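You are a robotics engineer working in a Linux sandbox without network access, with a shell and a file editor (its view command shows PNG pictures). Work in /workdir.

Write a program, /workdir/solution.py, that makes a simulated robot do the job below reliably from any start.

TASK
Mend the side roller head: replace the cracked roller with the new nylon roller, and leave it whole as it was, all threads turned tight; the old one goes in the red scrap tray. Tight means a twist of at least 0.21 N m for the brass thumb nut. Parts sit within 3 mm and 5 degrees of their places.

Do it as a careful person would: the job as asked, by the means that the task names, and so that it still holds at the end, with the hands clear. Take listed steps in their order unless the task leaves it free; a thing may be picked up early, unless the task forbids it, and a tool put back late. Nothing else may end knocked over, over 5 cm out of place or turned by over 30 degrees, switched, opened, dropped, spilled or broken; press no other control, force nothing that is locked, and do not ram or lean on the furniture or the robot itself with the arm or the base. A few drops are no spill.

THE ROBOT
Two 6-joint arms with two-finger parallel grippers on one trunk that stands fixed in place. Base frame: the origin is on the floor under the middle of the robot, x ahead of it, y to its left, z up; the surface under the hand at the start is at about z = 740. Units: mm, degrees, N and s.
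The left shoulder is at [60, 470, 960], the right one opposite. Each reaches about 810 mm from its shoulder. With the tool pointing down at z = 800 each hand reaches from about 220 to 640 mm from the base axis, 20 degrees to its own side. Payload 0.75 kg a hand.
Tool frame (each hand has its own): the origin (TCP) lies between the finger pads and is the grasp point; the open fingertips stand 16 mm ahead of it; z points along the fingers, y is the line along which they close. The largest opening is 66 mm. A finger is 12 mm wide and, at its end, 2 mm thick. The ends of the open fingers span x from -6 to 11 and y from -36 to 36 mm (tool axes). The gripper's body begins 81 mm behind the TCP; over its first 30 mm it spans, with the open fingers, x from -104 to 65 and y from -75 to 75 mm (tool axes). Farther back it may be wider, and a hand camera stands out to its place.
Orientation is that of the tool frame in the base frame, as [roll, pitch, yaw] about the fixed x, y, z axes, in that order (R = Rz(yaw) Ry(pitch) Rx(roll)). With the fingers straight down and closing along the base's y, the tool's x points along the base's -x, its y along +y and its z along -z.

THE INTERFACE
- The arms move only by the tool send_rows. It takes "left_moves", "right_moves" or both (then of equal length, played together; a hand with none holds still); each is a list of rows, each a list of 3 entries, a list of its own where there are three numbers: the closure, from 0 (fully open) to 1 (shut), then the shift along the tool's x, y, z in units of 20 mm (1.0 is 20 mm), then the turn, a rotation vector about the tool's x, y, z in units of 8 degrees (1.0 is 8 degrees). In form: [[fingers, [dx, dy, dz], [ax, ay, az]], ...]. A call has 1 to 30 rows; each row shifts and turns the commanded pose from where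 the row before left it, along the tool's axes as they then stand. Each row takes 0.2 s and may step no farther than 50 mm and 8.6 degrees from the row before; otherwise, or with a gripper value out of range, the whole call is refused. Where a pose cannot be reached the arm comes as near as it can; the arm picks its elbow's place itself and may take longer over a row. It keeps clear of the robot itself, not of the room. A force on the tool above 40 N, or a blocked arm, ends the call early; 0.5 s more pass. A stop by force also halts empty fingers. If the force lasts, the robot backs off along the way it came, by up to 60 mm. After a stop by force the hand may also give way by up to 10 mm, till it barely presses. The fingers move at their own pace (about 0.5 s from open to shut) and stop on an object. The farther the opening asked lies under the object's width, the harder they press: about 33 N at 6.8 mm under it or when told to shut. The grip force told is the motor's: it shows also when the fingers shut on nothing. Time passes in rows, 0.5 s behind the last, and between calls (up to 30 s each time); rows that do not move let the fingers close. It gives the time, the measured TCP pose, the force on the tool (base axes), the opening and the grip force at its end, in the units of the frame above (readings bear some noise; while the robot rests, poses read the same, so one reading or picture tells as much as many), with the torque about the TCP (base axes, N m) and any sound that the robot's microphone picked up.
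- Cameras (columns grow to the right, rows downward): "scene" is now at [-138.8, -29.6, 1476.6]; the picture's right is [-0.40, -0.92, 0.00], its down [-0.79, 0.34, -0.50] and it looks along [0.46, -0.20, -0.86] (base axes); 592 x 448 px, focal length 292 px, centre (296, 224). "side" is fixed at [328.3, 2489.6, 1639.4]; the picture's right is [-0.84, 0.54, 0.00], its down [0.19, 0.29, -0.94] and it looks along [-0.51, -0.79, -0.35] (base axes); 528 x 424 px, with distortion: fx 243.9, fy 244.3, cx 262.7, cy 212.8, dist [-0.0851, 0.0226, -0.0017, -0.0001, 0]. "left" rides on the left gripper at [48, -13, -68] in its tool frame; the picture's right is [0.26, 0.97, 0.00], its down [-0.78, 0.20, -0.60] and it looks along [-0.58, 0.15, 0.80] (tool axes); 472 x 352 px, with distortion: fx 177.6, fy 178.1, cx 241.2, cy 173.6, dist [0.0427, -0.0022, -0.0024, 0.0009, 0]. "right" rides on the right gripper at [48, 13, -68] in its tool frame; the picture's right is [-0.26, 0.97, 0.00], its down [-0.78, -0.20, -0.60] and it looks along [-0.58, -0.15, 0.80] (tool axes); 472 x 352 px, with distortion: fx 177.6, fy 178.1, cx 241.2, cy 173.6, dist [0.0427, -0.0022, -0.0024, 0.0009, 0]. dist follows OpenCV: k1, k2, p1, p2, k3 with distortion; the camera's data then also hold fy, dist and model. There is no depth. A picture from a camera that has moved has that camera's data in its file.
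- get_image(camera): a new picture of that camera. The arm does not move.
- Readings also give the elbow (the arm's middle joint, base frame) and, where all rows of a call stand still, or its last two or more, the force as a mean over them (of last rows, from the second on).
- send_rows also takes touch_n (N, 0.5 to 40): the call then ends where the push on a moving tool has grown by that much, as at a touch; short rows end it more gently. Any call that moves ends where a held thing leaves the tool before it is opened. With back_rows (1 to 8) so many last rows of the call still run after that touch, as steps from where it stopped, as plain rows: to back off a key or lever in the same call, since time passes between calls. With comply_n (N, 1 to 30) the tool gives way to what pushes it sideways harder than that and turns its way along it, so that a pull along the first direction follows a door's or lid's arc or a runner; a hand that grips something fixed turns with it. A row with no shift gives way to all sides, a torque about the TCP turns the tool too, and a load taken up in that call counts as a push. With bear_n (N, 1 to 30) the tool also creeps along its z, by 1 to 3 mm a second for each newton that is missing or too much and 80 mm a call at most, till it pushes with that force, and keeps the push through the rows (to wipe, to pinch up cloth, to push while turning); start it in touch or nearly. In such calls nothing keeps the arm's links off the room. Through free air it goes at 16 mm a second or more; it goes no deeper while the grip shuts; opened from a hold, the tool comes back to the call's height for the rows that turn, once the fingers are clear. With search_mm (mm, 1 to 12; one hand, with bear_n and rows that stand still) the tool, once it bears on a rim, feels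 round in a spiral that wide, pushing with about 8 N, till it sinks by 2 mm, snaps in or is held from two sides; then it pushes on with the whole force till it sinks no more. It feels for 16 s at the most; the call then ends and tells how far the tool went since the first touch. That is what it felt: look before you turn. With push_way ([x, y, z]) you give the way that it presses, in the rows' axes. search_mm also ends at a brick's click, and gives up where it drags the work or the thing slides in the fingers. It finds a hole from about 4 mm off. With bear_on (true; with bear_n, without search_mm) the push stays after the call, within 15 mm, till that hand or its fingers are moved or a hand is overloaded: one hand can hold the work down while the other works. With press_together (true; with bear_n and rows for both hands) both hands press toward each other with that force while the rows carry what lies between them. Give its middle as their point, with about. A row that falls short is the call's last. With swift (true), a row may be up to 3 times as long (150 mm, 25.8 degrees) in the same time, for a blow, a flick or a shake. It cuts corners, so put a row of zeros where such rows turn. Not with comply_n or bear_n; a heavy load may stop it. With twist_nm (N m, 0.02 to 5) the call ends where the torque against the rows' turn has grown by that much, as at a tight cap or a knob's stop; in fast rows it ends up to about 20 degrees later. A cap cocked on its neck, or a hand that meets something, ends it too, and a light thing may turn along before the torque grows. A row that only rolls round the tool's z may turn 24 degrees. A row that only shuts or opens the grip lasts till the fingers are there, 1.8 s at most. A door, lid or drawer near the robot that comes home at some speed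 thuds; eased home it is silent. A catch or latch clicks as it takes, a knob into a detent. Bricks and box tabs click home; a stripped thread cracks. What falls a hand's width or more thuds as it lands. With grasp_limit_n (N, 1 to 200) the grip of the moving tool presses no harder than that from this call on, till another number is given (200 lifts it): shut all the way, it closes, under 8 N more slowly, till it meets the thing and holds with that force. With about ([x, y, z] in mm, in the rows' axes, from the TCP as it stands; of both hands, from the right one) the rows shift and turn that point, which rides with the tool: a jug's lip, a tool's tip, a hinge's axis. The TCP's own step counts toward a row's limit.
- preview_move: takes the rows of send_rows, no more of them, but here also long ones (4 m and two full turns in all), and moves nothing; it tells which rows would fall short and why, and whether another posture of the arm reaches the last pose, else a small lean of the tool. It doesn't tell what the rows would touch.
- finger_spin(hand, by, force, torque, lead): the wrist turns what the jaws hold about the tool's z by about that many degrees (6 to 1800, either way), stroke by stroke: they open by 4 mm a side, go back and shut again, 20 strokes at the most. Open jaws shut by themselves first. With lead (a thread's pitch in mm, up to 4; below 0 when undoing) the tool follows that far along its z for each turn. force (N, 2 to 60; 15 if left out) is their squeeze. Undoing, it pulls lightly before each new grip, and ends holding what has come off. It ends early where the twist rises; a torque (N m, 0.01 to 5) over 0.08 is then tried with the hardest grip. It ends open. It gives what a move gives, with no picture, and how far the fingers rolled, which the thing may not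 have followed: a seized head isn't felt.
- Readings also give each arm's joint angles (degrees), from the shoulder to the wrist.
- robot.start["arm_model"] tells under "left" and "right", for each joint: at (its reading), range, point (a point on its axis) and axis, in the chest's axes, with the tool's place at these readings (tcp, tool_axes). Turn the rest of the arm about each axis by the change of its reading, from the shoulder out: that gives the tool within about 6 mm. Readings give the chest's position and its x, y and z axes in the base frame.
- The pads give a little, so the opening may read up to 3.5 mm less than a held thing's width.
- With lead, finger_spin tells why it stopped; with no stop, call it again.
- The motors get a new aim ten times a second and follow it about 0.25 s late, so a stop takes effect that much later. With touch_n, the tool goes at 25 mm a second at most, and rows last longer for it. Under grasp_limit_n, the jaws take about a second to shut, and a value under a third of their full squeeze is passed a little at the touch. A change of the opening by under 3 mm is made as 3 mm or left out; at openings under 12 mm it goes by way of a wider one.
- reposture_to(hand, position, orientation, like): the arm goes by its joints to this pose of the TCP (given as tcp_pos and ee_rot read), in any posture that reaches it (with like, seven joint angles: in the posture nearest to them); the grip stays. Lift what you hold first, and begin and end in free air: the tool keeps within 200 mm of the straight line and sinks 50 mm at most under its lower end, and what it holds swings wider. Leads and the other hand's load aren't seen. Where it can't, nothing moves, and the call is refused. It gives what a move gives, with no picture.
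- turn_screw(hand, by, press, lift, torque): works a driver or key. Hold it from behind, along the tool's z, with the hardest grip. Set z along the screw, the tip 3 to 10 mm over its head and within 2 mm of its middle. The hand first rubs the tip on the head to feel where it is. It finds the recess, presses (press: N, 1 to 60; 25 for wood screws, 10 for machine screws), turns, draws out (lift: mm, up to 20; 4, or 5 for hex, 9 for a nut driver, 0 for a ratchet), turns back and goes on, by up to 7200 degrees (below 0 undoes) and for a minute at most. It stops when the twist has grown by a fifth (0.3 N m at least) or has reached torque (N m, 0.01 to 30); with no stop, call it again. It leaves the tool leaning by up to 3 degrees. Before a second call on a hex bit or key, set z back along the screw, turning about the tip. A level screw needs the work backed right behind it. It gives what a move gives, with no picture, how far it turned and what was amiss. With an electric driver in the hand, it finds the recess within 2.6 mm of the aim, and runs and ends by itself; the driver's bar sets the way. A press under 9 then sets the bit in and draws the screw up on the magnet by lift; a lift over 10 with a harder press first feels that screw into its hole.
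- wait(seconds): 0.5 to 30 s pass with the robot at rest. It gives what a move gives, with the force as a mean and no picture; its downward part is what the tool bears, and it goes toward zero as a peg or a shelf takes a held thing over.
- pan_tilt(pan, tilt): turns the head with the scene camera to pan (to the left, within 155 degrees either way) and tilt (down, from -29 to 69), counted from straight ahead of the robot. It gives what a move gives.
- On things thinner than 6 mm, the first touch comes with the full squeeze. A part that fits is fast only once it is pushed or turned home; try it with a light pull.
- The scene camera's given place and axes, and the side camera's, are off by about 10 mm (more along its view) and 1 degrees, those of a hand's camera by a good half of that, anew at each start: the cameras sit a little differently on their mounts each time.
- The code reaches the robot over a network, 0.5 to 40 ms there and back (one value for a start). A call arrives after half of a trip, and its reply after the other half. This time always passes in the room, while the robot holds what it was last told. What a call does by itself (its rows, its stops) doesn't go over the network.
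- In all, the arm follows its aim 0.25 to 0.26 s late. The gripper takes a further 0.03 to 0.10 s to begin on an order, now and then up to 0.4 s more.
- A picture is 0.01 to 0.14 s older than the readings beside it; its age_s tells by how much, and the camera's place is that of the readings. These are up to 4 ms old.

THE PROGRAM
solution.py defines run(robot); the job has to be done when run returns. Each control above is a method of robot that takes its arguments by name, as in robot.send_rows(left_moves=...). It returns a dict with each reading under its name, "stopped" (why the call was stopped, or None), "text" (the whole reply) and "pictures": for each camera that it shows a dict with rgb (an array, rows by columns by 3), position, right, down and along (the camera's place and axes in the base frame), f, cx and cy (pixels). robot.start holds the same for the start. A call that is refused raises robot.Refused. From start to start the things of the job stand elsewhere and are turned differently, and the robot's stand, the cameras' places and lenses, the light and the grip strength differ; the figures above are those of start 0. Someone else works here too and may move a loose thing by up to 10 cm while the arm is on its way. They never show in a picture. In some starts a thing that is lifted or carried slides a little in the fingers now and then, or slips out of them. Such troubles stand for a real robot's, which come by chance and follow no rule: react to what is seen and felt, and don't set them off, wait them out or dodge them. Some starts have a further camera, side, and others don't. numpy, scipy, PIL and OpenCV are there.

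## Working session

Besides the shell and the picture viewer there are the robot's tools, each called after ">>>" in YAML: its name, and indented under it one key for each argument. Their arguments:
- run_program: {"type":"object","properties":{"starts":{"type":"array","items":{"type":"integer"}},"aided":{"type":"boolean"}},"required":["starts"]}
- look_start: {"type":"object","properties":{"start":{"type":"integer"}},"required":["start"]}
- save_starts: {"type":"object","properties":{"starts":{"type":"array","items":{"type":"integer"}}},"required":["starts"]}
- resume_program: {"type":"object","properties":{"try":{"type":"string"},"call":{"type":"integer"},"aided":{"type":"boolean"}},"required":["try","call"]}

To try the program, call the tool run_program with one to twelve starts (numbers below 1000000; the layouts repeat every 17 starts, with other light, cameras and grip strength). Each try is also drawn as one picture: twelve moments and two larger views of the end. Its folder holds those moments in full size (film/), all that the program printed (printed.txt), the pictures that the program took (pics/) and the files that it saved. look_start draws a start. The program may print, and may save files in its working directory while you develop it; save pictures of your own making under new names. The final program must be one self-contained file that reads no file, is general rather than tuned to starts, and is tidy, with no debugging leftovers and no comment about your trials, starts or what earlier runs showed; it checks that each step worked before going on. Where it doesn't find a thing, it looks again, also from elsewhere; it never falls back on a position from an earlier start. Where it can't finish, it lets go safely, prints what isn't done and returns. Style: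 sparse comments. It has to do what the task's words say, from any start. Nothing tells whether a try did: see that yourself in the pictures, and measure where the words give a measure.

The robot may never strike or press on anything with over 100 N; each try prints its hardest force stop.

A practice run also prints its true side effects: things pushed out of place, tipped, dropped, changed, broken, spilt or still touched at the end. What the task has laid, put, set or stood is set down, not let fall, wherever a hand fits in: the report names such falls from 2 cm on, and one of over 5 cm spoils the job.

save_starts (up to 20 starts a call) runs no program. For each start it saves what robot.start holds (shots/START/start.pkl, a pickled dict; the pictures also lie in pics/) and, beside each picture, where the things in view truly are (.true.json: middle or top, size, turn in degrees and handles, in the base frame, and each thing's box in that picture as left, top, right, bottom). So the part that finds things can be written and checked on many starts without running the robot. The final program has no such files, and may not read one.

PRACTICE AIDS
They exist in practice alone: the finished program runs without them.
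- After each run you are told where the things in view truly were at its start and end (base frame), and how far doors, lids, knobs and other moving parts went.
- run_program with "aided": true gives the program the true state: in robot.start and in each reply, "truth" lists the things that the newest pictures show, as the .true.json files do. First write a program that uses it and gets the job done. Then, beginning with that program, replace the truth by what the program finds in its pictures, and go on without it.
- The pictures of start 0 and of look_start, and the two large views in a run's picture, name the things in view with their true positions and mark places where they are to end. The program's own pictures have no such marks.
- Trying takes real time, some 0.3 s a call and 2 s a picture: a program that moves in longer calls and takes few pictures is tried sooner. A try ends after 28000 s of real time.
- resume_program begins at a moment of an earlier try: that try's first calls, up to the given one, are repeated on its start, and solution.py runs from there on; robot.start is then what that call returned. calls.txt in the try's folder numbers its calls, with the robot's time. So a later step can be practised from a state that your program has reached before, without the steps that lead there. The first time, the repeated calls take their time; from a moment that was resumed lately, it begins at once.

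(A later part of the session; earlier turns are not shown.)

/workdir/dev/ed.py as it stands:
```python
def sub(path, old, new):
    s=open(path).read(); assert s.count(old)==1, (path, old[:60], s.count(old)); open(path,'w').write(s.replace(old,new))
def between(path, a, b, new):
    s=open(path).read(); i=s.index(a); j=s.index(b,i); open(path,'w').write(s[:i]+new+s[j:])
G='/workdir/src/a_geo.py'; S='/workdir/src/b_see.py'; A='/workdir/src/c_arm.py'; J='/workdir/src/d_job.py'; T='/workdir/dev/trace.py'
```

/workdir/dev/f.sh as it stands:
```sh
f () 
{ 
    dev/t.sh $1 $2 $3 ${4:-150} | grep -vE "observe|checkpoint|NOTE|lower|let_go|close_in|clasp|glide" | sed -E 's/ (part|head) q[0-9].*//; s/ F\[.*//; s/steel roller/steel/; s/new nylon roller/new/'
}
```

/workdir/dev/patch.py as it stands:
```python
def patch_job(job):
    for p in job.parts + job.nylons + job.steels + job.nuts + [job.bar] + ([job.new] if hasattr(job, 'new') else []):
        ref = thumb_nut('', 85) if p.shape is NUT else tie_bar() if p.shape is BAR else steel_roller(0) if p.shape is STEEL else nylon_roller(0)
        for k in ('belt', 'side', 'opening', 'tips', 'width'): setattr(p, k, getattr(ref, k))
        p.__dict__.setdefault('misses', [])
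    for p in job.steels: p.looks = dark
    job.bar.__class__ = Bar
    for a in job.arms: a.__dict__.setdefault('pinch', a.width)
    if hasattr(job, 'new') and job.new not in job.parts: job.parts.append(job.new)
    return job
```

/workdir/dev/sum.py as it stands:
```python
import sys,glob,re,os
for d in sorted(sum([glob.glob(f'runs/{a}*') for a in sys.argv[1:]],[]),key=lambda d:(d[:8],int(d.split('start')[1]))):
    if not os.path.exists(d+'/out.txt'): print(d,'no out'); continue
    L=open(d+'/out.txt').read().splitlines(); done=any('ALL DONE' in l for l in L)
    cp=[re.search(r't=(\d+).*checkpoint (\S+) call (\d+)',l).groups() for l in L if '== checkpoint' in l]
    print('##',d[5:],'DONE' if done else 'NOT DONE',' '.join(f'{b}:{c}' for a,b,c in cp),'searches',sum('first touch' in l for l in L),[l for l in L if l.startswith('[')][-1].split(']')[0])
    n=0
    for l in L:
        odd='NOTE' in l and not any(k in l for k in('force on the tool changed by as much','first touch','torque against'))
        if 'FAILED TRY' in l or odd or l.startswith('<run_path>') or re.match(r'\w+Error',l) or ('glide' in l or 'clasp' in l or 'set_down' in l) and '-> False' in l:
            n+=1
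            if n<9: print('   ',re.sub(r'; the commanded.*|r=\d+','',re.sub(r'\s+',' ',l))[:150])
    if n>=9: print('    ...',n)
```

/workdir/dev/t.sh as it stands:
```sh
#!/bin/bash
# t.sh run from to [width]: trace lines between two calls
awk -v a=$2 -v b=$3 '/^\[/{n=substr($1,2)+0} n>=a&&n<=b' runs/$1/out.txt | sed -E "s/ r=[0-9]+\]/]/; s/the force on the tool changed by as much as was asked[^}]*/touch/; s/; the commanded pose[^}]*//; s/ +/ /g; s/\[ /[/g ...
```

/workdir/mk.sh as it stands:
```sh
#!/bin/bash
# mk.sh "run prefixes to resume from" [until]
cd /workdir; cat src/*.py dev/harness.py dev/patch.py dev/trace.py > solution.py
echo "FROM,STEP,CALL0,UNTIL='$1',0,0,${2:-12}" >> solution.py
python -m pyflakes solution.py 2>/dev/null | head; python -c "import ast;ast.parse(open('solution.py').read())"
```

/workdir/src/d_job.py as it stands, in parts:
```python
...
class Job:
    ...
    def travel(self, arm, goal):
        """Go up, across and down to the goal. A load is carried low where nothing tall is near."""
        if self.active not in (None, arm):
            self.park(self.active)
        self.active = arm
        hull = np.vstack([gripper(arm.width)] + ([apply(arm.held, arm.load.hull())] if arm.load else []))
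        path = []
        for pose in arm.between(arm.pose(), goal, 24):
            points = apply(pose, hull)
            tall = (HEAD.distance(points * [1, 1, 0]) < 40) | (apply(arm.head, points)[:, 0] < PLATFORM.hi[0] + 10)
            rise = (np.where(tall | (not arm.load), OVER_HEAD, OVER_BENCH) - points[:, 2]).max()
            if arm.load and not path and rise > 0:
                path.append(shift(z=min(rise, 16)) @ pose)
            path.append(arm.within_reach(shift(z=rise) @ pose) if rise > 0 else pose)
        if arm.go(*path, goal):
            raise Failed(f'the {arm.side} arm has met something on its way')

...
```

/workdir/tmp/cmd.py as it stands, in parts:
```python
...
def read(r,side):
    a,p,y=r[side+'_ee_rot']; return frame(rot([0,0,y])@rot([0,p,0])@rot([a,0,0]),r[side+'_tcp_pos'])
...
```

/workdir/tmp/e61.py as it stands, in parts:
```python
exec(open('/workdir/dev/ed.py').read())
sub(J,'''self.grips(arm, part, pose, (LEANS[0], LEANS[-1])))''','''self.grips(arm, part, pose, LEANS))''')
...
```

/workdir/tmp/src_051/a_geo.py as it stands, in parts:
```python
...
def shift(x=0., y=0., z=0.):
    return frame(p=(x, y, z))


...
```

```bash
cd /workdir && . dev/f.sh; f 055_start51 0 70 150; cat dev/slips.py; head -5 runs/046_start115/calls.txt; grep -l "left the tool" runs/0[2-5]*/calls.txt runs/0[2-5]*/out.txt 2>/dev/null | wc -l
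```

```text
[0 t=302] resuming 051_start51 20_157 157 6
[0 t=302] FAILED TRY: resumed
[4 t=306] free_hand -> None
[6 t=308] pose_on_post R view steel -> None
[8 t=310] pose_on_post R view steel -> None
[10 t=314] spot R steel [-27.5 -21.9 0.] fit_any_way -> False [-27.5 -21.9 0.] tilt0 TRUE
[12 t=316] sightings R steel -> ([-100.7 -24. 29.7]) tilt180 TRUE
[14 t=333] spot R steel [-100.7 -24. 29.7] fit_any_way -> True [-100.1 -21.7 23.9] tilt180 TRUE
[14 t=333] any_grip steel -> (R (-50 45 0)) 
[17 t=338] spot R steel [-100.1 -21.7 23.9] fit_part -> True [-101.2 -23.1 27.6] tilt180 TRUE
[22 t=343] pick_up R steel (-50 45 0) -> True tcp[-111.1 -24.9 38.7] w45.5 load[-103.4 -24. 48.5] tilt[-178.9 -19.4]
[28 t=361] set_down R [-177.4 -128.3 25.] -> True tcp[-183. -136.5 72.9] w65.4
[30 t=365] spot R steel [-177.5 -127.5 25.9] fit_any_way -> True [-176.5 -119.9 18.8] tilt72 TRUE [-182. -133. 22.]t72
[30 t=365] any_grip steel -> (R (-5.67 -15 0)) 
[33 t=369] spot R steel [-176.5 -119.9 18.8] fit_part -> True [-176.2 -120. 17.3] tilt71 TRUE [-183. -133. 22.]t72
[38 t=374] pick_up R steel (-5.67 -15 0) -> True tcp[-189.6 -139.1 56.9] w44.1 load[-177.5 -123. 41.1] tilt[56.3 -43.4]
[44 t=383] set_down R [-123.2 -26.5 18.7] -> True tcp[-125.8 -48.6 71.3] w66.0
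[46 t=386] spot R steel [-121.6 -23.7 18.8] fit_any_way -> True [-129.3 -20.5 17.5] tilt72 TRUE [-131. -36. 22.]t72
[46 t=386] any_grip steel -> (R (15.58 15 0)) 
[49 t=390] spot R steel [-129.3 -20.5 17.5] fit_part -> True [-129.6 -20.8 17.] tilt72 TRUE [-131. -36. 22.]t72
[54 t=395] pick_up R steel (15.58 15 0) -> True tcp[-137.2 -47.5 53.6] w44.1 load[-131. -23.8 38.3] tilt[68.3 -18.3]
[60 t=405] set_down R [-182.7 -136.5 5.7] -> True tcp[-184.6 -138.6 74.9] w66.0
[62 t=408] spot R steel [-183.8 -137.3 6.1] fit_any_way -> True [-184.1 -137.6 1.8] tilt0 TRUE [-182. -140. 15.]t0
[62 t=408] make_handy R steel -> (100 0 0) tcp[-195. -152.5 109.7] w66.0
[62 t=408] RESULT ok steel 62
[62 t=408] ALL DONE
exec(open('/workdir/tmp/lib2.py').read())
import re
np.set_printoptions(precision=0)
for d in sorted(sum([glob.glob('/workdir/runs/'+a+'*') for a in sys.argv[1:]],[])):
    run=d.split('/')[-1]; out=open(d+'/out.txt').read().splitlines()
    ev=[(int(re.match(r'\[(\d+)',l)[1]),i) for i,l in enumerate(out) if 'left the tool' in l]
    if not ev: continue
    L=log(run); j=load_job(run,max(int(f.split('job')[-1][:-4]) for f in glob.glob(d+'/job*.pkl')))
    for n,i in ev:
        side=next(k for k in L[n][1] if k.endswith('_moves'))[:-6]; arm=getattr(j,side); arm.note(L[n][2]); P=arm.pose()
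        step=[l for l in out[:i] if '=====' in l][-1].split('=====')[1].strip()
        key='brass' if 'nut' in step else 'bar' if 'bar' in step else 'steel' if 'steel' in step else 'crack' if 'crack' in step else 'nylon'
        k=n
        while not(L[k][0]=='send_rows' and side+'_moves' in L[k][1] and L[k][1][side+'_moves'][0][0]<.7): k-=1
        seen=[]
        for name,a,r in L[n:n+40]:
            for t in (r.get('truth') or []) if name=='get_image' else []:
                if key in t['name']:
                    c=np.array(t['centre'])-arm.head[:3,3]; e=(tuple((c/8).round()),round(t['tilt']/10))
                    if e not in [s[0] for s in seen] and not(abs(c[0])<4 and abs(abs(c[1])-85)<4 and t['tilt']<3 and c[2]<116 and key!='bar'): seen.append((e,f"{c} tilt{t['tilt']:.0f}"))
        print(run,n,step[:26],'tcp',P[:3,3],f"dt{L[n][2]['time_s']-L[k+1][2]['time_s']:.1f}",'->',*[s[1] for s in seen[:2]])
    _L.clear()
1 3.0 s send_rows
2 4.1 s send_rows
3 4.1 s get_image
4 5.4 s send_rows
5 5.5 s get_image
35
```

```bash
cd /workdir && grep -h "RESULT\|DROPPED" runs/0[34]*/out.txt | grep nut | sed -E 's/ r=[0-9]+//' | cut -c1-120 | awk '/DROPPED/{d=$0} /RESULT/{print d " => " $3,$4,$8,$9,$10,$11,$12,$13,$14,$15,$16,$17,$18}' | cut -c1-200 | tail -50; for r in runs/041_* runs/046_*; do echo $r $(cat $r/printed.txt | head -3 | cut -c1-100) $(wc -l < $r/calls.txt); done
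```

```text
runs/041_start102 Stopped because the steel roller lies where no hand can take it. Not done: refit the steel roller; r 284
runs/041_start103 The roller is replaced and the head is whole again. 411
runs/041_start104 The roller is replaced and the head is whole again. 454
runs/041_start105 The roller is replaced and the head is whole again. 396
runs/041_start106 Stopped because there is no room on the bench for the steel roller. Not done: take off the steel rol 421
runs/041_start107 The roller is replaced and the head is whole again. 421
runs/041_start108 The roller is replaced and the head is whole again. 431
runs/041_start109 The roller is replaced and the head is whole again. 502
runs/041_start110 The roller is replaced and the head is whole again. 399
runs/041_start111 Stopped because the tie bar does not come to stand within reach. Not done: take off the tie bar; tak 508
runs/041_start112 The roller is replaced and the head is whole again. 405
runs/041_start113 The roller is replaced and the head is whole again. 387
runs/046_start114 The roller is replaced and the head is whole again. 436
runs/046_start115 Stopped because the right thumb nut is not to be seen. Not done: take off the right thumb nut; take 301
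runs/046_start116 Stopped because the right arm has met something on its way. Not done: put the cracked roller in the The hands are not clear because a part has slipped in the right hand. 206
runs/046_start117 Stopped because the right thumb nut is not to be seen. Not done: take off the right thumb nut; take 299
runs/046_start118 The roller is replaced and the head is whole again. 487
runs/046_start119 The roller is replaced and the head is whole again. 391
runs/046_start120 The roller is replaced and the head is whole again. 408
runs/046_start121 The roller is replaced and the head is whole again. 497
runs/046_start122 The roller is replaced and the head is whole again. 385
runs/046_start123 The roller is replaced and the head is whole again. 414
runs/046_start124 The roller is replaced and the head is whole again. 378
runs/046_start125 The roller is replaced and the head is whole again. 527
```

```bash
cd /workdir && grep -l "left the tool" runs/0[2-5]*/out.txt | while read f; do grep -n "left the tool" $f | head -3 | while IFS=: read ln rest; do step=$(head -$ln $f | grep "===== [a-z]" | grep -v checkpoint | tail -1 | sed 's/.*===== //'); nxt=$(tail -n +$ln $f | grep -m1 "RAISED" | sed -E 's/.*\] +//; s/ RAISED.*//' | cut -c1-40); done_=$(grep -c "ALL DONE" $f); echo "$(dirname $f | cut -c6-) | $step | $nxt | done=$done_"; done; done
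```

```text
021_start5 | take off the right thumb nut | draw_off R right thumb nut | done=1
023_start1 | refit the tie bar |  | done=1
025_start10 | take off the left thumb nut | RAISED Failed the left thumb nut has sli | done=0
025_start10 | take off the right thumb nut | RAISED Failed the right thumb nut has sl | done=0
025_start3 | take off the left thumb nut | draw_off L left thumb nut | done=0
025_start7 | refit and tighten the right thumb nut | slip_on R right thumb nut 112.00 | done=1
025_start7 | refit and tighten the left thumb nut |  | done=1
026_start10 | take off the left thumb nut | swing_open L left thumb nut 160 | done=0
026_start12 | take off the right thumb nut | RAISED Failed the tie bar has slipped ou | done=1
026_start12 | take off the tie bar | RAISED Failed the tie bar has slipped ou | done=1
026_start14 | take off the right thumb nut | RAISED Failed the right thumb nut has sl | done=1
026_start14 | take off the right thumb nut | RAISED Failed the right thumb nut has sl | done=1
026_start16 | fit the new roller | regain | done=0
026_start3 | take off the tie bar | draw_off R tie bar | done=0
026_start5 | take off the steel roller | RAISED Failed the steel roller has slipp | done=0
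026_start5 | refit the steel roller | slip_on R steel roller 64.00 | done=0
026_start7 | take off the left thumb nut | RAISED Failed the left thumb nut has sli | done=0
026_start7 | refit and tighten the left thumb nut | stroke L left thumb nut -30 -22 | done=0
034_start10 | take off the left thumb nut | stroke L left thumb nut 160 -160 | done=0
035_start1 | fit the new roller | slip_on R new nylon roller 24.00 | done=1
035_start12 | take off the left thumb nut | stroke L left thumb nut 160 0 | done=1
035_start12 | take off the left thumb nut | RAISED Failed a part has slipped out of  | done=1
035_start14 | refit and tighten the left thumb nut | slip_on L left thumb nut 112.00 | done=1
035_start2 | take off the right thumb nut | stroke R right thumb nut 160 -160 | done=1
035_start2 | take off the right thumb nut | stroke R right thumb nut 160 -160 | done=1
035_start21 | take off the right thumb nut | stroke R right thumb nut 160 -160 | done=1
035_start22 | take off the right thumb nut | RAISED Failed a part has slipped out of  | done=1
035_start3 | take off the steel roller | draw_off R steel roller | done=0
035_start5 | refit the tie bar | pick_up R tie bar (-80.46 0 0) | done=1
037_start23 | lay the new roller ready | RAISED Failed a part has slipped out of  | done=0
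037_start25 | take off the left thumb nut | RAISED Failed a part has slipped out of  | done=1
037_start25 | take off the tie bar | RAISED Failed a part has slipped out of  | done=1
037_start25 | refit the tie bar | pick_up R tie bar (63.79 6 0) | done=1
037_start26 | lay the new roller ready | RAISED Failed a part has slipped out of  | done=1
037_start26 | fit the new roller | slip_on R new nylon roller 24.00 | done=1
037_start26 | fit the new roller | pick_up R new nylon roller (0 5 0) | done=1
037_start27 | refit and tighten the left thumb nut | pick_up L left thumb nut (0 6 0) | done=1
037_start29 | take off the tie bar | RAISED Failed a part has slipped out of  | done=1
037_start31 | lay the new roller ready | RAISED Failed a part has slipped out of  | done=1
037_start32 | take off the right thumb nut | stroke 160 -160 | done=1
037_start33 | refit and tighten the left thumb nut | pick_up L left thumb nut (0 16 0) | done=1
037_start36 | fit the new roller | slip_on R new nylon roller 24.00 | done=1
040_start45 | refit the tie bar | slip_on R tie bar 93.00 | done=1
042_start106 | take off the right thumb nut | RAISED Failed a part has slipped out of  | done=1
051_start46 | take off the steel roller | RAISED Failed a part has slipped in the  | done=1
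051_start49 | take off the steel roller | RAISED Failed a part has slipped in the  | done=1
051_start51 | take off the steel roller | free_hand | done=1
051_start51 | take off the steel roller | pick_up R steel roller (100 4) | done=1
```

```bash
cd /workdir && cat > tmp/e62.py <<'EOF'
exec(open('/workdir/dev/ed.py').read())
sub(J,'''        """Go up, across and down to the goal. A load is carried low where nothing tall is near."""
''','''        """Go up, across and down to the goal.

        A load is carried low where nothing tall is near. The long bar leaves the head, and comes to it, crosswise."""
''')
sub(J,'''        path = []
        for pose in arm.between(arm.pose(), goal, 24):
''','''        route, path = [arm.pose(), goal], []
        front, rear = sorted(route, key=lambda pose: pose[0, 3])
        if arm.load is self.bar and rear[0, 3] > -70 > front[0, 3]:
            route.insert(1, shift(y=(rear - front)[1, 3]) @ front)
        for pose in (pose for leg in zip(route, route[1:]) for pose in arm.between(*leg, 24)):
''')
EOF
python tmp/e62.py; awk 'length>120' src/*.py; ./mk.sh ""
```

```text
(no output)
```

>>> run_program:
  starts: [54,55,58,59,60,61,62,63,64,65,66,67]
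  aided: true

```text
start 54: the program ran to its end; ended at 796 s after 417 calls; force stops 0; side effects: none; picture: runs/058_start54/film.png
truly, at the start (base frame, mm): nylon roller middle [450.0, 15.0, 784.0], turned -90.0 degrees; steel roller middle [450.0, 15.0, 818.0], turned -90.0 degrees; nylon roller middle [286.0, 33.0, 760.0], turned 145.0 degrees; steel roller middle [450.0, -70.0, 818.0], turned -90.0 degrees; nylon roller middle [450.0, -155.0, 784.0], turned -90.0 degrees; steel roller middle [450.0, -155.0, 818.0], turned -90.0 degrees; tie bar middle [450.0, -70.0, 839.0], turned -90.0 degrees; brass thumb nut middle [450.0, 15.0, 853.0], turned -90.0 degrees; brass thumb nut middle [450.0, -155.0, 853.0], turned -90.0 degrees; cracked roller middle [450.0, -70.0, 784.0], turned -90.0 degrees; former scrap top [465.0, -345.0, 744.0], turned -90.0 degrees; red scrap tray middle [465.0, -345.0, 755.0], turned -90.0 degrees; hose spigot middle [433.0, 336.0, 765.0], turned -90.0 degrees; drain plug middle [443.0, 408.0, 765.0], turned -90.0 degrees; black thumb nut middle [510.0, 408.0, 756.0], turned 90.0 degrees
truly, at the end (base frame, mm): nylon roller middle [450.0, 15.0, 784.0], turned -90.0 degrees; steel roller middle [450.0, 15.0, 818.0], turned -90.0 degrees; nylon roller middle [450.0, -70.0, 784.0], turned 125.0 degrees; steel roller middle [450.0, -70.0, 818.0], turned -116.0 degrees; nylon roller middle [450.0, -155.0, 784.0], turned -90.0 degrees; steel roller middle [450.0, -155.0, 818.0], turned -90.0 degrees; tie bar middle [451.0, -69.0, 839.0], turned -90.0 degrees; brass thumb nut middle [450.0, 15.0, 853.0], turned -171.0 degrees; brass thumb nut middle [450.0, -155.0, 853.0], turned -55.0 degrees;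 cracked roller middle [468.0, -345.0, 764.0], turned -119.0 degrees; former scrap top [465.0, -345.0, 744.0], turned -90.0 degrees; hose spigot middle [433.0, 336.0, 765.0], turned -90.0 degrees; red scrap tray middle [465.0, -345.0, 755.0], turned -90.0 degrees; float ball middle [573.0, 408.0, 769.0], turned 90.0 degrees

start 55: the program ran to its end; ended at 690 s after 386 calls; force stops 0; side effects: none; picture: runs/058_start55/film.png
truly, at the start (base frame, mm): nylon roller middle [450.0, 65.0, 784.0], turned -90.0 degrees; steel roller middle [450.0, 65.0, 818.0], turned -90.0 degrees; nylon roller middle [471.0, 290.0, 760.0], turned 99.0 degrees; steel roller middle [450.0, -20.0, 818.0], turned -90.0 degrees; nylon roller middle [450.0, -105.0, 784.0], turned -90.0 degrees; steel roller middle [450.0, -105.0, 818.0], turned -90.0 degrees; tie bar middle [450.0, -20.0, 839.0], turned -90.0 degrees; brass thumb nut middle [450.0, 65.0, 853.0], turned -90.0 degrees; brass thumb nut middle [450.0, -105.0, 853.0], turned -90.0 degrees; cracked roller middle [450.0, -20.0, 784.0], turned -90.0 degrees; former scrap top [465.0, -295.0, 744.0], turned -90.0 degrees; red scrap tray middle [465.0, -295.0, 755.0], turned -90.0 degrees; hose spigot middle [433.0, 386.0, 765.0], turned -90.0 degrees; black thumb nut middle [510.0, 386.0, 756.0], turned 90.0 degrees; drain plug middle [443.0, 458.0, 765.0], turned -90.0 degrees; vent cap middle [573.0, 386.0, 757.0], turned 90.0 degrees
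truly, at the end (base frame, mm): nylon roller middle [450.0, 65.0, 784.0], turned -90.0 degrees; steel roller middle [450.0, 65.0, 818.0], turned -90.0 degrees; nylon roller middle [450.0, -20.0, 784.0], turned 52.0 degrees; steel roller middle [450.0, -20.0, 818.0], turned -112.0 degrees; nylon roller middle [450.0, -105.0, 784.0], turned -90.0 degrees; steel roller middle [450.0, -105.0, 818.0], turned -90.0 degrees; tie bar middle [451.0, -20.0, 839.0], turned -90.0 degrees; brass thumb nut middle [450.0, 65.0, 853.0], turned 130.0 degrees; brass thumb nut middle [450.0, -105.0, 853.0], turned 142.0 degrees; cracked roller middle [468.0, -295.0, 764.0], turned -114.0 degrees; former scrap top [465.0, -295.0, 744.0], turned -90.0 degrees; hose spigot middle [433.0, 386.0, 765.0], turned -90.0 degrees; drain plug middle [443.0, 458.0, 765.0], turned -90.0 degrees; red scrap tray middle [465.0, -295.0, 755.0], turned -90.0 degrees; black thumb nut middle [510.0, 386.0, 756.0], turned 90.0 degrees; black thumb nut middle [510.0, 458.0, 756.0], turned 90.0 degrees

start 58: the program ran to its end; ended at 943 s after 460 calls; force stops 0; side effects: none; picture: runs/058_start58/film.png
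truly, at the start (base frame, mm): nylon roller middle [500.0, 15.0, 784.0], turned -90.0 degrees; steel roller middle [500.0, 15.0, 818.0], turned -90.0 degrees; nylon roller middle [378.0, 53.0, 760.0], turned 25.0 degrees; nylon roller middle [500.0, -155.0, 784.0], turned -90.0 degrees; steel roller middle [500.0, -155.0, 818.0], turned -90.0 degrees; tie bar middle [500.0, -70.0, 839.0], turned -90.0 degrees; brass thumb nut middle [500.0, 15.0, 853.0], turned -90.0 degrees; brass thumb nut middle [500.0, -155.0, 853.0], turned -90.0 degrees; cracked roller middle [500.0, -70.0, 784.0], turned -90.0 degrees; former scrap top [515.0, -345.0, 744.0], turned -90.0 degrees; hose spigot middle [483.0, 336.0, 765.0], turned -90.0 degrees; red scrap tray middle [515.0, -345.0, 755.0], turned -90.0 degrees; black thumb nut middle [560.0, 336.0, 756.0], turned 90.0 degrees
truly, at the end (base frame, mm): nylon roller middle [500.0, 15.0, 784.0], turned -90.0 degrees; steel roller middle [500.0, 15.0, 818.0], turned -90.0 degrees; nylon roller middle [500.0, -70.0, 784.0], turned 8.0 degrees; steel roller middle [500.0, -70.0, 818.0], turned -93.0 degrees; nylon roller middle [500.0, -155.0, 784.0], turned -90.0 degrees; steel roller middle [500.0, -155.0, 818.0], turned -90.0 degrees; tie bar middle [501.0, -69.0, 839.0], turned -90.0 degrees; brass thumb nut middle [500.0, 15.0, 853.0], turned 23.0 degrees; brass thumb nut middle [500.0, -155.0, 853.0], turned -147.0 degrees; cracked roller middle [519.0, -342.0, 764.0], turned -118.0 degrees; former scrap top [515.0, -345.0, 744.0], turned -90.0 degrees; hose spigot middle [483.0, 336.0, 765.0], turned -90.0 degrees; red scrap tray middle [515.0, -345.0, 755.0], turned -90.0 degrees; float ball middle [623.0, 408.0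, 769.0], turned 90.0 degrees

start 59: the program ran to its end; ended at 772 s after 438 calls; force stops 0; side effects: none; picture: runs/058_start59/film.png
truly, at the start (base frame, mm): nylon roller middle [450.0, 65.0, 784.0], turned -90.0 degrees; steel roller middle [450.0, 65.0, 818.0], turned -90.0 degrees; nylon roller middle [304.0, -39.0, 760.0], turned 97.0 degrees; steel roller middle [450.0, -20.0, 818.0], turned -90.0 degrees; nylon roller middle [450.0, -105.0, 784.0], turned -90.0 degrees; steel roller middle [450.0, -105.0, 818.0], turned -90.0 degrees; tie bar middle [450.0, -20.0, 839.0], turned -90.0 degrees; brass thumb nut middle [450.0, 65.0, 853.0], turned -90.0 degrees; brass thumb nut middle [450.0, -105.0, 853.0], turned -90.0 degrees; cracked roller middle [450.0, -20.0, 784.0], turned -90.0 degrees; former scrap top [465.0, -295.0, 744.0], turned -90.0 degrees; hose spigot middle [433.0, 386.0, 765.0], turned -90.0 degrees; red scrap tray middle [465.0, -295.0, 755.0], turned -90.0 degrees
truly, at the end (base frame, mm): nylon roller middle [450.0, 65.0, 784.0], turned -90.0 degrees; steel roller middle [450.0, 65.0, 818.0], turned -90.0 degrees; nylon roller middle [450.0, -20.0, 784.0], turned 86.0 degrees; steel roller middle [450.0, -20.0, 818.0], turned -85.0 degrees; nylon roller middle [450.0, -105.0, 784.0], turned -90.0 degrees; steel roller middle [450.0, -105.0, 818.0], turned -90.0 degrees; tie bar middle [451.0, -19.0, 839.0], turned -90.0 degrees; brass thumb nut middle [450.0, 65.0, 853.0], turned -115.0 degrees; brass thumb nut middle [450.0, -105.0, 853.0], turned 140.0 degrees; cracked roller middle [467.0, -294.0, 764.0], turned -111.0 degrees; former scrap top [465.0, -295.0, 744.0], turned -90.0 degrees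; red scrap tray middle [465.0, -295.0, 755.0], turned -90.0 degrees

start 60: the program ran to its end; ended at 710 s after 396 calls; force stops 0; side effects: none; picture: runs/058_start60/film.png
truly, at the start (base frame, mm): nylon roller middle [450.0, 65.0, 784.0], turned -90.0 degrees; steel roller middle [450.0, 65.0, 818.0], turned -90.0 degrees; nylon roller middle [483.0, 229.0, 760.0], turned -70.0 degrees; steel roller middle [450.0, -20.0, 818.0], turned -90.0 degrees; nylon roller middle [450.0, -105.0, 784.0], turned -90.0 degrees; steel roller middle [450.0, -105.0, 818.0], turned -90.0 degrees; tie bar middle [450.0, -20.0, 839.0], turned -90.0 degrees; brass thumb nut middle [450.0, 65.0, 853.0], turned -90.0 degrees; brass thumb nut middle [450.0, -105.0, 853.0], turned -90.0 degrees; cracked roller middle [450.0, -20.0, 784.0], turned -90.0 degrees; former scrap top [465.0, -295.0, 744.0], turned -90.0 degrees; roller leaflet middle [663.0, 23.0, 873.0], turned -86.0 degrees; hose spigot middle [433.0, 386.0, 765.0], turned -90.0 degrees; red scrap tray middle [465.0, -295.0, 755.0], turned -90.0 degrees; drain plug middle [443.0, 458.0, 765.0], turned -90.0 degrees
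truly, at the end (base frame, mm): nylon roller middle [450.0, 65.0, 784.0], turned -90.0 degrees; steel roller middle [450.0, 65.0, 818.0], turned -90.0 degrees; nylon roller middle [450.0, -20.0, 784.0], turned -120.0 degrees; steel roller middle [450.0, -20.0, 818.0], turned -115.0 degrees; nylon roller middle [450.0, -105.0, 784.0], turned -90.0 degrees; steel roller middle [450.0, -105.0, 818.0], turned -90.0 degrees; tie bar middle [450.0, -19.0, 839.0], turned -90.0 degrees; brass thumb nut middle [450.0, 65.0, 853.0], turned 112.0 degrees; brass thumb nut middle [450.0, -105.0, 853.0], turned 136.0 degrees; cracked roller middle [467.0, -294.0, 764.0], turned -114.0 degrees; former scrap top [465.0, -295.0, 744.0], turned -90.0 degrees; red scrap tray middle [465.0, -295.0, 755.0], turned -90.0 degrees

start 61: the program ran to its end; ended at 854 s after 446 calls; force stops 0; side effects: none; picture: runs/058_start61/film.png
truly, at the start (base frame, mm): nylon roller middle [450.0, 15.0, 784.0], turned -90.0 degrees; steel roller middle [450.0, 15.0, 818.0], turned -90.0 degrees; nylon roller middle [303.0, 232.0, 760.0], turned 49.0 degrees; steel roller middle [450.0, -70.0, 818.0], turned -90.0 degrees; nylon roller middle [450.0, -155.0, 784.0], turned -90.0 degrees; steel roller middle [450.0, -155.0, 818.0], turned -90.0 degrees; tie bar middle [450.0, -70.0, 839.0], turned -90.0 degrees; brass thumb nut middle [450.0, 15.0, 853.0], turned -90.0 degrees; brass thumb nut middle [450.0, -155.0, 853.0], turned -90.0 degrees; cracked roller middle [450.0, -70.0, 784.0], turned -90.0 degrees; former scrap top [465.0, -345.0, 744.0], turned -90.0 degrees; red scrap tray middle [465.0, -345.0, 755.0], turned -90.0 degrees; hose spigot middle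 [433.0, 336.0, 765.0], turned -90.0 degrees
truly, at the end (base frame, mm): nylon roller middle [450.0, 15.0, 784.0], turned -90.0 degrees; steel roller middle [450.0, 15.0, 818.0], turned -90.0 degrees; nylon roller middle [450.0, -70.0, 784.0], turned 13.0 degrees; steel roller middle [450.0, -70.0, 818.0], turned 143.0 degrees; nylon roller middle [450.0, -155.0, 784.0], turned -90.0 degrees; steel roller middle [450.0, -155.0, 818.0], turned -90.0 degrees; tie bar middle [451.0, -69.0, 839.0], turned -90.0 degrees; brass thumb nut middle [450.0, 15.0, 853.0], turned 150.0 degrees; brass thumb nut middle [450.0, -155.0, 853.0], turned -41.0 degrees; cracked roller middle [467.0, -344.0, 764.0], turned -118.0 degrees; former scrap top [465.0, -345.0, 744.0], turned -90.0 degrees; hose spigot middle [433.0, 336.0, 765.0], turned -90.0 degrees; drain plug middle [443.0, 408.0, 765.0], turned -90.0 degrees; red scrap tray middle [465.0, -345.0, 755.0], turned -90.0 degrees; black thumb nut middle [510.0, 336.0, 756.0], turned 90.0 degrees; black thumb nut middle [510.0, 408.0, 756.0], turned 90.0 degrees

start 62: the program ran to its end; ended at 704 s after 385 calls; force stops 0; side effects: none; picture: runs/058_start62/film.png
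truly, at the start (base frame, mm): nylon roller middle [450.0, 65.0, 784.0], turned -90.0 degrees; steel roller middle [450.0, 65.0, 818.0], turned -90.0 degrees; nylon roller middle [350.0, 74.0, 760.0], turned 55.0 degrees; steel roller middle [450.0, -20.0, 818.0], turned -90.0 degrees; nylon roller middle [450.0, -105.0, 784.0], turned -90.0 degrees; steel roller middle [450.0, -105.0, 818.0], turned -90.0 degrees; tie bar middle [450.0, -20.0, 839.0], turned -90.0 degrees; brass thumb nut middle [450.0, 65.0, 853.0], turned -90.0 degrees; brass thumb nut middle [450.0, -105.0, 853.0], turned -90.0 degrees; cracked roller middle [450.0, -20.0, 784.0], turned -90.0 degrees; former scrap top [465.0, -295.0, 744.0], turned -90.0 degrees; red scrap tray middle [465.0, -295.0, 755.0], turned -90.0 degrees; hose spigot middle [433.0, 386.0, 765.0], turned -90.0 degrees; black thumb nut middle [510.0, 386.0, 756.0], turned 90.0 degrees
truly, at the end (base frame, mm): nylon roller middle [450.0, 65.0, 784.0], turned -90.0 degrees; steel roller middle [450.0, 65.0, 818.0], turned -90.0 degrees; nylon roller middle [450.0, -20.0, 784.0], turned 38.0 degrees; steel roller middle [450.0, -20.0, 818.0], turned -87.0 degrees; nylon roller middle [450.0, -105.0, 784.0], turned -90.0 degrees; steel roller middle [450.0, -105.0, 818.0], turned -90.0 degrees; tie bar middle [450.0, -20.0, 839.0], turned -90.0 degrees; brass thumb nut middle [450.0, 65.0, 853.0], turned 131.0 degrees; brass thumb nut middle [450.0, -105.0, 853.0], turned 137.0 degrees; cracked roller middle [469.0, -294.0, 764.0], turned -115.0 degrees; former scrap top [465.0, -295.0, 744.0], turned -90.0 degrees; hose spigot middle [433.0, 386.0, 765.0], turned -90.0 degrees; red scrap tray middle [465.0, -295.0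, 755.0], turned -90.0 degrees; float ball middle [573.0, 458.0, 769.0], turned 90.0 degrees

start 63: the program ran to its end; ended at 796 s after 473 calls; force stops 0; side effects: none; picture: runs/058_start63/film.png
truly, at the start (base frame, mm): nylon roller middle [450.0, 15.0, 784.0], turned -90.0 degrees; steel roller middle [450.0, 15.0, 818.0], turned -90.0 degrees; nylon roller middle [338.0, 94.0, 760.0], turned -35.0 degrees; steel roller middle [450.0, -70.0, 818.0], turned -90.0 degrees; nylon roller middle [450.0, -155.0, 784.0], turned -90.0 degrees; steel roller middle [450.0, -155.0, 818.0], turned -90.0 degrees; tie bar middle [450.0, -70.0, 839.0], turned -90.0 degrees; brass thumb nut middle [450.0, 15.0, 853.0], turned -90.0 degrees; brass thumb nut middle [450.0, -155.0, 853.0], turned -90.0 degrees; cracked roller middle [450.0, -70.0, 784.0], turned -90.0 degrees; former scrap top [465.0, -345.0, 744.0], turned -90.0 degrees; red scrap tray middle [465.0, -345.0, 755.0], turned -90.0 degrees; hose spigot middle [433.0, 336.0, 765.0], turned -90.0 degrees; roller leaflet middle [710.0, -37.0, 873.0], turned -71.0 degrees; black thumb nut middle [510.0, 336.0, 756.0], turned 90.0 degrees; vent cap middle [573.0, 336.0, 757.0], turned 90.0 degrees
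truly, at the end (base frame, mm): nylon roller middle [450.0, 15.0, 784.0], turned -90.0 degrees; steel roller middle [450.0, 15.0, 818.0], turned -90.0 degrees; nylon roller middle [450.0, -70.0, 784.0], turned -56.0 degrees; steel roller middle [450.0, -70.0, 818.0], turned -116.0 degrees; nylon roller middle [450.0, -155.0, 784.0], turned -90.0 degrees; steel roller middle [450.0, -155.0, 818.0], turned -90.0 degrees; tie bar middle [450.0, -70.0, 839.0], turned -90.0 degrees; brass thumb nut middle [450.0, 15.0, 853.0], turned 114.0 degrees; brass thumb nut middle [450.0, -155.0, 853.0], turned 178.0 degrees; cracked roller middle [468.0, -345.0, 764.0], turned -119.0 degrees; former scrap top [465.0, -345.0, 744.0], turned -90.0 degrees; hose spigot middle [433.0, 336.0, 765.0], turned -90.0 degrees; drain plug middle [443.0, 408.0, 765.0], turned -90.0 degrees; red scrap tray middle [465.0, -345.0, 755.0], turned -90.0 degrees; black thumb nut middle [510.0, 336.0, 756.0], turned 90.0 degrees; black thumb nut middle [510.0, 408.0, 756.0], turned 90.0 degrees

start 64: the program ran to its end; ended at 778 s after 422 calls; force stops 0; side effects: none; picture: runs/058_start64/film.png
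truly, at the start (base frame, mm): nylon roller middle [450.0, 15.0, 784.0], turned -90.0 degrees; steel roller middle [450.0, 15.0, 818.0], turned -90.0 degrees; nylon roller middle [400.0, 114.0, 760.0], turned 136.0 degrees; steel roller middle [450.0, -70.0, 818.0], turned -90.0 degrees; nylon roller middle [450.0, -155.0, 784.0], turned -90.0 degrees; steel roller middle [450.0, -155.0, 818.0], turned -90.0 degrees; tie bar middle [450.0, -70.0, 839.0], turned -90.0 degrees; brass thumb nut middle [450.0, 15.0, 853.0], turned -90.0 degrees; brass thumb nut middle [450.0, -155.0, 853.0], turned -90.0 degrees; cracked roller middle [450.0, -70.0, 784.0], turned -90.0 degrees; former scrap top [465.0, -345.0, 744.0], turned -90.0 degrees; red scrap tray middle [465.0, -345.0, 755.0], turned -90.0 degrees
truly, at the end (base frame, mm): nylon roller middle [450.0, 15.0, 784.0], turned -90.0 degrees; steel roller middle [450.0, 15.0, 818.0], turned -90.0 degrees; nylon roller middle [450.0, -70.0, 784.0], turned 106.0 degrees; steel roller middle [450.0, -70.0, 818.0], turned -92.0 degrees; nylon roller middle [450.0, -155.0, 784.0], turned -90.0 degrees; steel roller middle [450.0, -155.0, 818.0], turned -90.0 degrees; tie bar middle [451.0, -69.0, 839.0], turned -90.0 degrees; brass thumb nut middle [450.0, 15.0, 853.0], turned 140.0 degrees; cracked roller middle [466.0, -345.0, 764.0], turned -118.0 degrees; former scrap top [465.0, -345.0, 744.0], turned -90.0 degrees; red scrap tray middle [465.0, -345.0, 755.0], turned -90.0 degrees

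start 65: the program ran to its end; ended at 984 s after 469 calls; force stops 0; side effects: none; picture: runs/058_start65/film.png
truly, at the start (base frame, mm): nylon roller middle [450.0, 15.0, 784.0], turned -90.0 degrees; steel roller middle [450.0, 15.0, 818.0], turned -90.0 degrees; nylon roller middle [333.0, 153.0, 760.0], turned -20.0 degrees; steel roller middle [450.0, -70.0, 818.0], turned -90.0 degrees; nylon roller middle [450.0, -155.0, 784.0], turned -90.0 degrees; steel roller middle [450.0, -155.0, 818.0], turned -90.0 degrees; tie bar middle [450.0, -70.0, 839.0], turned -90.0 degrees; brass thumb nut middle [450.0, 15.0, 853.0], turned -90.0 degrees; brass thumb nut middle [450.0, -155.0, 853.0], turned -90.0 degrees; cracked roller middle [450.0, -70.0, 784.0], turned -90.0 degrees; former scrap top [465.0, -345.0, 744.0], turned -90.0 degrees; red scrap tray middle [465.0, -345.0, 755.0], turned -90.0 degrees
truly, at the end (base frame, mm): nylon roller middle [450.0, 15.0, 784.0], turned -90.0 degrees; steel roller middle [450.0, 15.0, 818.0], turned -90.0 degrees; nylon roller middle [450.0, -70.0, 784.0], turned -70.0 degrees; steel roller middle [450.0, -70.0, 818.0], turned -117.0 degrees; nylon roller middle [450.0, -155.0, 784.0], turned -90.0 degrees; steel roller middle [450.0, -155.0, 818.0], turned -90.0 degrees; tie bar middle [451.0, -71.0, 839.0], turned -90.0 degrees; brass thumb nut middle [450.0, 15.0, 853.0], turned 49.0 degrees; brass thumb nut middle [450.0, -155.0, 853.0], turned 138.0 degrees; cracked roller middle [466.0, -345.0, 764.0], turned -119.0 degrees; former scrap top [465.0, -345.0, 744.0], turned -90.0 degrees; hose spigot middle [433.0, 336.0, 765.0], turned -90.0 degrees; red scrap tray middle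 [465.0, -345.0, 755.0], turned -90.0 degrees; float ball middle [573.0, 408.0, 769.0], turned 90.0 degrees

start 66: the program ran to its end; ended at 728 s after 399 calls; force stops 0; side effects: none; picture: runs/058_start66/film.png
truly, at the start (base frame, mm): nylon roller middle [450.0, 15.0, 784.0], turned -90.0 degrees; steel roller middle [450.0, 15.0, 818.0], turned -90.0 degrees; nylon roller middle [466.0, 149.0, 760.0], turned 89.0 degrees; steel roller middle [450.0, -70.0, 818.0], turned -90.0 degrees; nylon roller middle [450.0, -155.0, 784.0], turned -90.0 degrees; steel roller middle [450.0, -155.0, 818.0], turned -90.0 degrees; tie bar middle [450.0, -70.0, 839.0], turned -90.0 degrees; brass thumb nut middle [450.0, 15.0, 853.0], turned -90.0 degrees; brass thumb nut middle [450.0, -155.0, 853.0], turned -90.0 degrees; cracked roller middle [450.0, -70.0, 784.0], turned -90.0 degrees; former scrap top [465.0, -345.0, 744.0], turned -90.0 degrees; hose spigot middle [433.0, 336.0, 765.0], turned -90.0 degrees; black thumb nut middle [510.0, 336.0, 756.0], turned 90.0 degrees; red scrap tray middle [465.0, -345.0, 755.0], turned -90.0 degrees; drain plug middle [443.0, 408.0, 765.0], turned -90.0 degrees
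truly, at the end (base frame, mm): nylon roller middle [450.0, 15.0, 784.0], turned -90.0 degrees; steel roller middle [450.0, 15.0, 818.0], turned -90.0 degrees; nylon roller middle [450.0, -70.0, 784.0], turned 51.0 degrees; steel roller middle [450.0, -70.0, 818.0], turned -88.0 degrees; nylon roller middle [450.0, -155.0, 784.0], turned -90.0 degrees; steel roller middle [450.0, -155.0, 818.0], turned -90.0 degrees; tie bar middle [450.0, -69.0, 839.0], turned -90.0 degrees; brass thumb nut middle [450.0, 15.0, 853.0], turned 134.0 degrees; brass thumb nut middle [450.0, -155.0, 853.0], turned 169.0 degrees; cracked roller middle [464.0, -346.0, 764.0], turned -119.0 degrees; former scrap top [465.0, -345.0, 744.0], turned -90.0 degrees; red scrap tray middle [465.0, -345.0, 755.0], turned -90.0 degrees

start 67: the program ran to its end; ended at 1028 s after 490 calls; force stops 0; side effects: none; picture: runs/058_start67/film.png
truly, at the start (base frame, mm): nylon roller middle [500.0, 15.0, 784.0], turned -90.0 degrees; steel roller middle [500.0, 15.0, 818.0], turned -90.0 degrees; nylon roller middle [541.0, 160.0, 760.0], turned 70.0 degrees; nylon roller middle [500.0, -155.0, 784.0], turned -90.0 degrees; steel roller middle [500.0, -155.0, 818.0], turned -90.0 degrees; tie bar middle [500.0, -70.0, 839.0], turned -90.0 degrees; brass thumb nut middle [500.0, -155.0, 853.0], turned -90.0 degrees; cracked roller middle [500.0, -70.0, 784.0], turned -90.0 degrees; former scrap top [515.0, -345.0, 744.0], turned -90.0 degrees; leaf basket middle [485.0, 875.0, 776.0], turned 90.0 degrees; filter lid middle [640.0, 640.0, 803.0], turned -90.0 degrees; drain plug middle [493.0, 408.0, 765.0], turned -90.0 degrees; coarse screen middle [615.0,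 858.0, 784.0], turned -90.0 degrees; weir plate middle [615.0, 900.0, 784.0], turned -90.0 degrees; black thumb nut middle [560.0, 408.0, 756.0], turned 90.0 degrees
truly, at the end (base frame, mm): nylon roller middle [500.0, 15.0, 784.0], turned -90.0 degrees; steel roller middle [500.0, 15.0, 818.0], turned -90.0 degrees; nylon roller middle [500.0, -70.0, 784.0], turned 41.0 degrees; steel roller middle [500.0, -70.0, 818.0], turned -66.0 degrees; nylon roller middle [500.0, -155.0, 784.0], turned -90.0 degrees; steel roller middle [500.0, -155.0, 818.0], turned -90.0 degrees; tie bar middle [501.0, -69.0, 839.0], turned -90.0 degrees; brass thumb nut middle [500.0, 15.0, 853.0], turned 6.0 degrees; brass thumb nut middle [500.0, -155.0, 853.0], turned -151.0 degrees; cracked roller middle [519.0, -345.0, 764.0], turned -119.0 degrees; former scrap top [515.0, -345.0, 744.0], turned -90.0 degrees; hose spigot middle [483.0, 336.0, 765.0], turned -90.0 degrees; drain plug middle [493.0, 408.0, 765.0], turned -90.0 degrees; red scrap tray middle [515.0, -345.0, 755.0], turned -90.0 degrees; black thumb nut middle [560.0, 336.0, 756.0], turned 90.0 degrees; black thumb nut middle [560.0, 408.0, 756.0], turned 90.0 degrees
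```

```bash
cd /workdir; python dev/sum.py 058; grep -h "tighten.*->" runs/058_*/out.txt | sed -E 's/.*-> ([0-9.]+).*/\1/' | sort | tr '\n' ' '; grep -h "pose_on_post.*right thumb" runs/058_start64/out.txt | cut -c1-150
```

```text
## 058_start54 DONE 0:0 1:22 2:29 3:67 4:107 5:129 6:149 7:173 8:199 9:222 10:246 11:310 12:412 searches 0 [417 t=796 r=692
## 058_start55 DONE 0:0 1:22 2:45 3:82 3_114:114 4:120 5:139 6:159 7:181 8:208 9:232 10:256 11:318 12:381 searches 1 [386 t=690 r=597
    [114 t=252 ] NOTE {'stopped in row 5 (right hand)': 'the held thing left the tool
    [114 t=252 ] FAILED TRY: a part has slipped in the right hand
## 058_start58 DONE 0:0 1:22 2:29 3:103 4:138 5:159 6:181 7:205 8:236 9:263 10:288 11:354 12:455 searches 1 [460 t=943 r=807
## 058_start59 DONE 0:0 1:22 2:29 3:74 4:109 5:153 6:175 7:199 8:231 9:286 10:309 11:371 12:433 searches 2 [438 t=772 r=675
    [122 t=260 ] clasp R tie bar -> False tcp[ -0.7 -2.8 102.7] w48.0 F[4.4, 3.6, 0.1] tw0.05
    [135 t=272 ] clasp R tie bar -> False tcp[ -0.4 -2.2 108.4] w48.0 F[-4.3, -4.6, -0.3] tw0.05
## 058_start60 DONE 0:0 1:22 1_37:37 2:60 3:100 4:135 5:155 6:175 7:198 8:227 9:250 10:272 11:333 12:391 searches 1 [396 t=710 r=623
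    [37 t=75 ] NOTE {'stopped in row 4 (left hand)': 'the held thing left the tool
    [37 t=75 ] FAILED TRY: a part has slipped in the left hand
## 058_start61 DONE 0:0 1:22 2:49 3:95 4:136 5:156 6:176 7:200 8:232 9:286 10:309 11:371 12:441 searches 0 [446 t=854 r=789
## 058_start62 DONE 0:0 1:22 2:29 3:69 4:104 5:123 6:144 7:168 8:201 9:227 10:251 11:314 12:380 searches 1 [385 t=704 r=614
## 058_start63 DONE 0:0 0_21:21 0_47:47 1:84 2:91 3:130 4:166 5:186 6:206 7:230 8:262 9:286 10:310 11:380 11_434:434 12:468 searches 2 [473 t=796 r=657
    [21 t=22 ] FAILED TRY: the right camera does not make out its fingers
    [47 t=49 ] FAILED TRY: the right camera does not make out its fingers
    [434 t=733 ] FAILED TRY: the fingers have caught on something beside the left thumb nut
## 058_start64 DONE 0:0 1:22 2:47 3:85 4:121 5:142 6:162 7:186 8:218 9:250 10:277 10_288:288 11:354 12:417 searches 2 [422 t=778 r=676
    [288 t=532 ] NOTE {'stopped in row 1 (right hand)': 'the held thing left the tool
    [288 t=532 ] FAILED TRY: a part has slipped in the right hand
## 058_start65 DONE 0:0 1:22 2:47 3:124 4:160 5:181 6:201 7:225 8:250 9:275 10:301 11:362 12:464 searches 2 [469 t=984 r=835
## 058_start66 DONE 0:0 1:22 2:47 3:83 4:119 5:138 6:157 7:182 8:211 9:246 10:270 11:332 12:394 searches 0 [399 t=728 r=646
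## 058_start67 DONE 0:0 1:22 2:56 3:133 4:169 5:189 6:209 7:233 7_242:242 8:272 9:298 10:319 11:383 12:485 searches 2 [490 t=1028 r=903
    [242 t=548 ] NOTE {'stopped in row 4 (right hand)': 'the held thing left the tool
    [242 t=548 ] FAILED TRY: a part has slipped in the right hand
0.38 0.38 0.38 0.38 0.39 0.39 0.39 0.40 0.41 0.41 0.42 0.43 0.44 0.44 0.44 0.44 0.45 0.45 0.46 0.46 0.46 0.46 0.47 0.47 [354 t=648 r=575] pose_on_post R view right thumb nut -> [ -0.1 -84.9 104.9] tilt0.2 part q0.91 n99 x[-0.1  0.1 -0.1 -0.1  0.1 -0. ] | part q0.39 n99 
```

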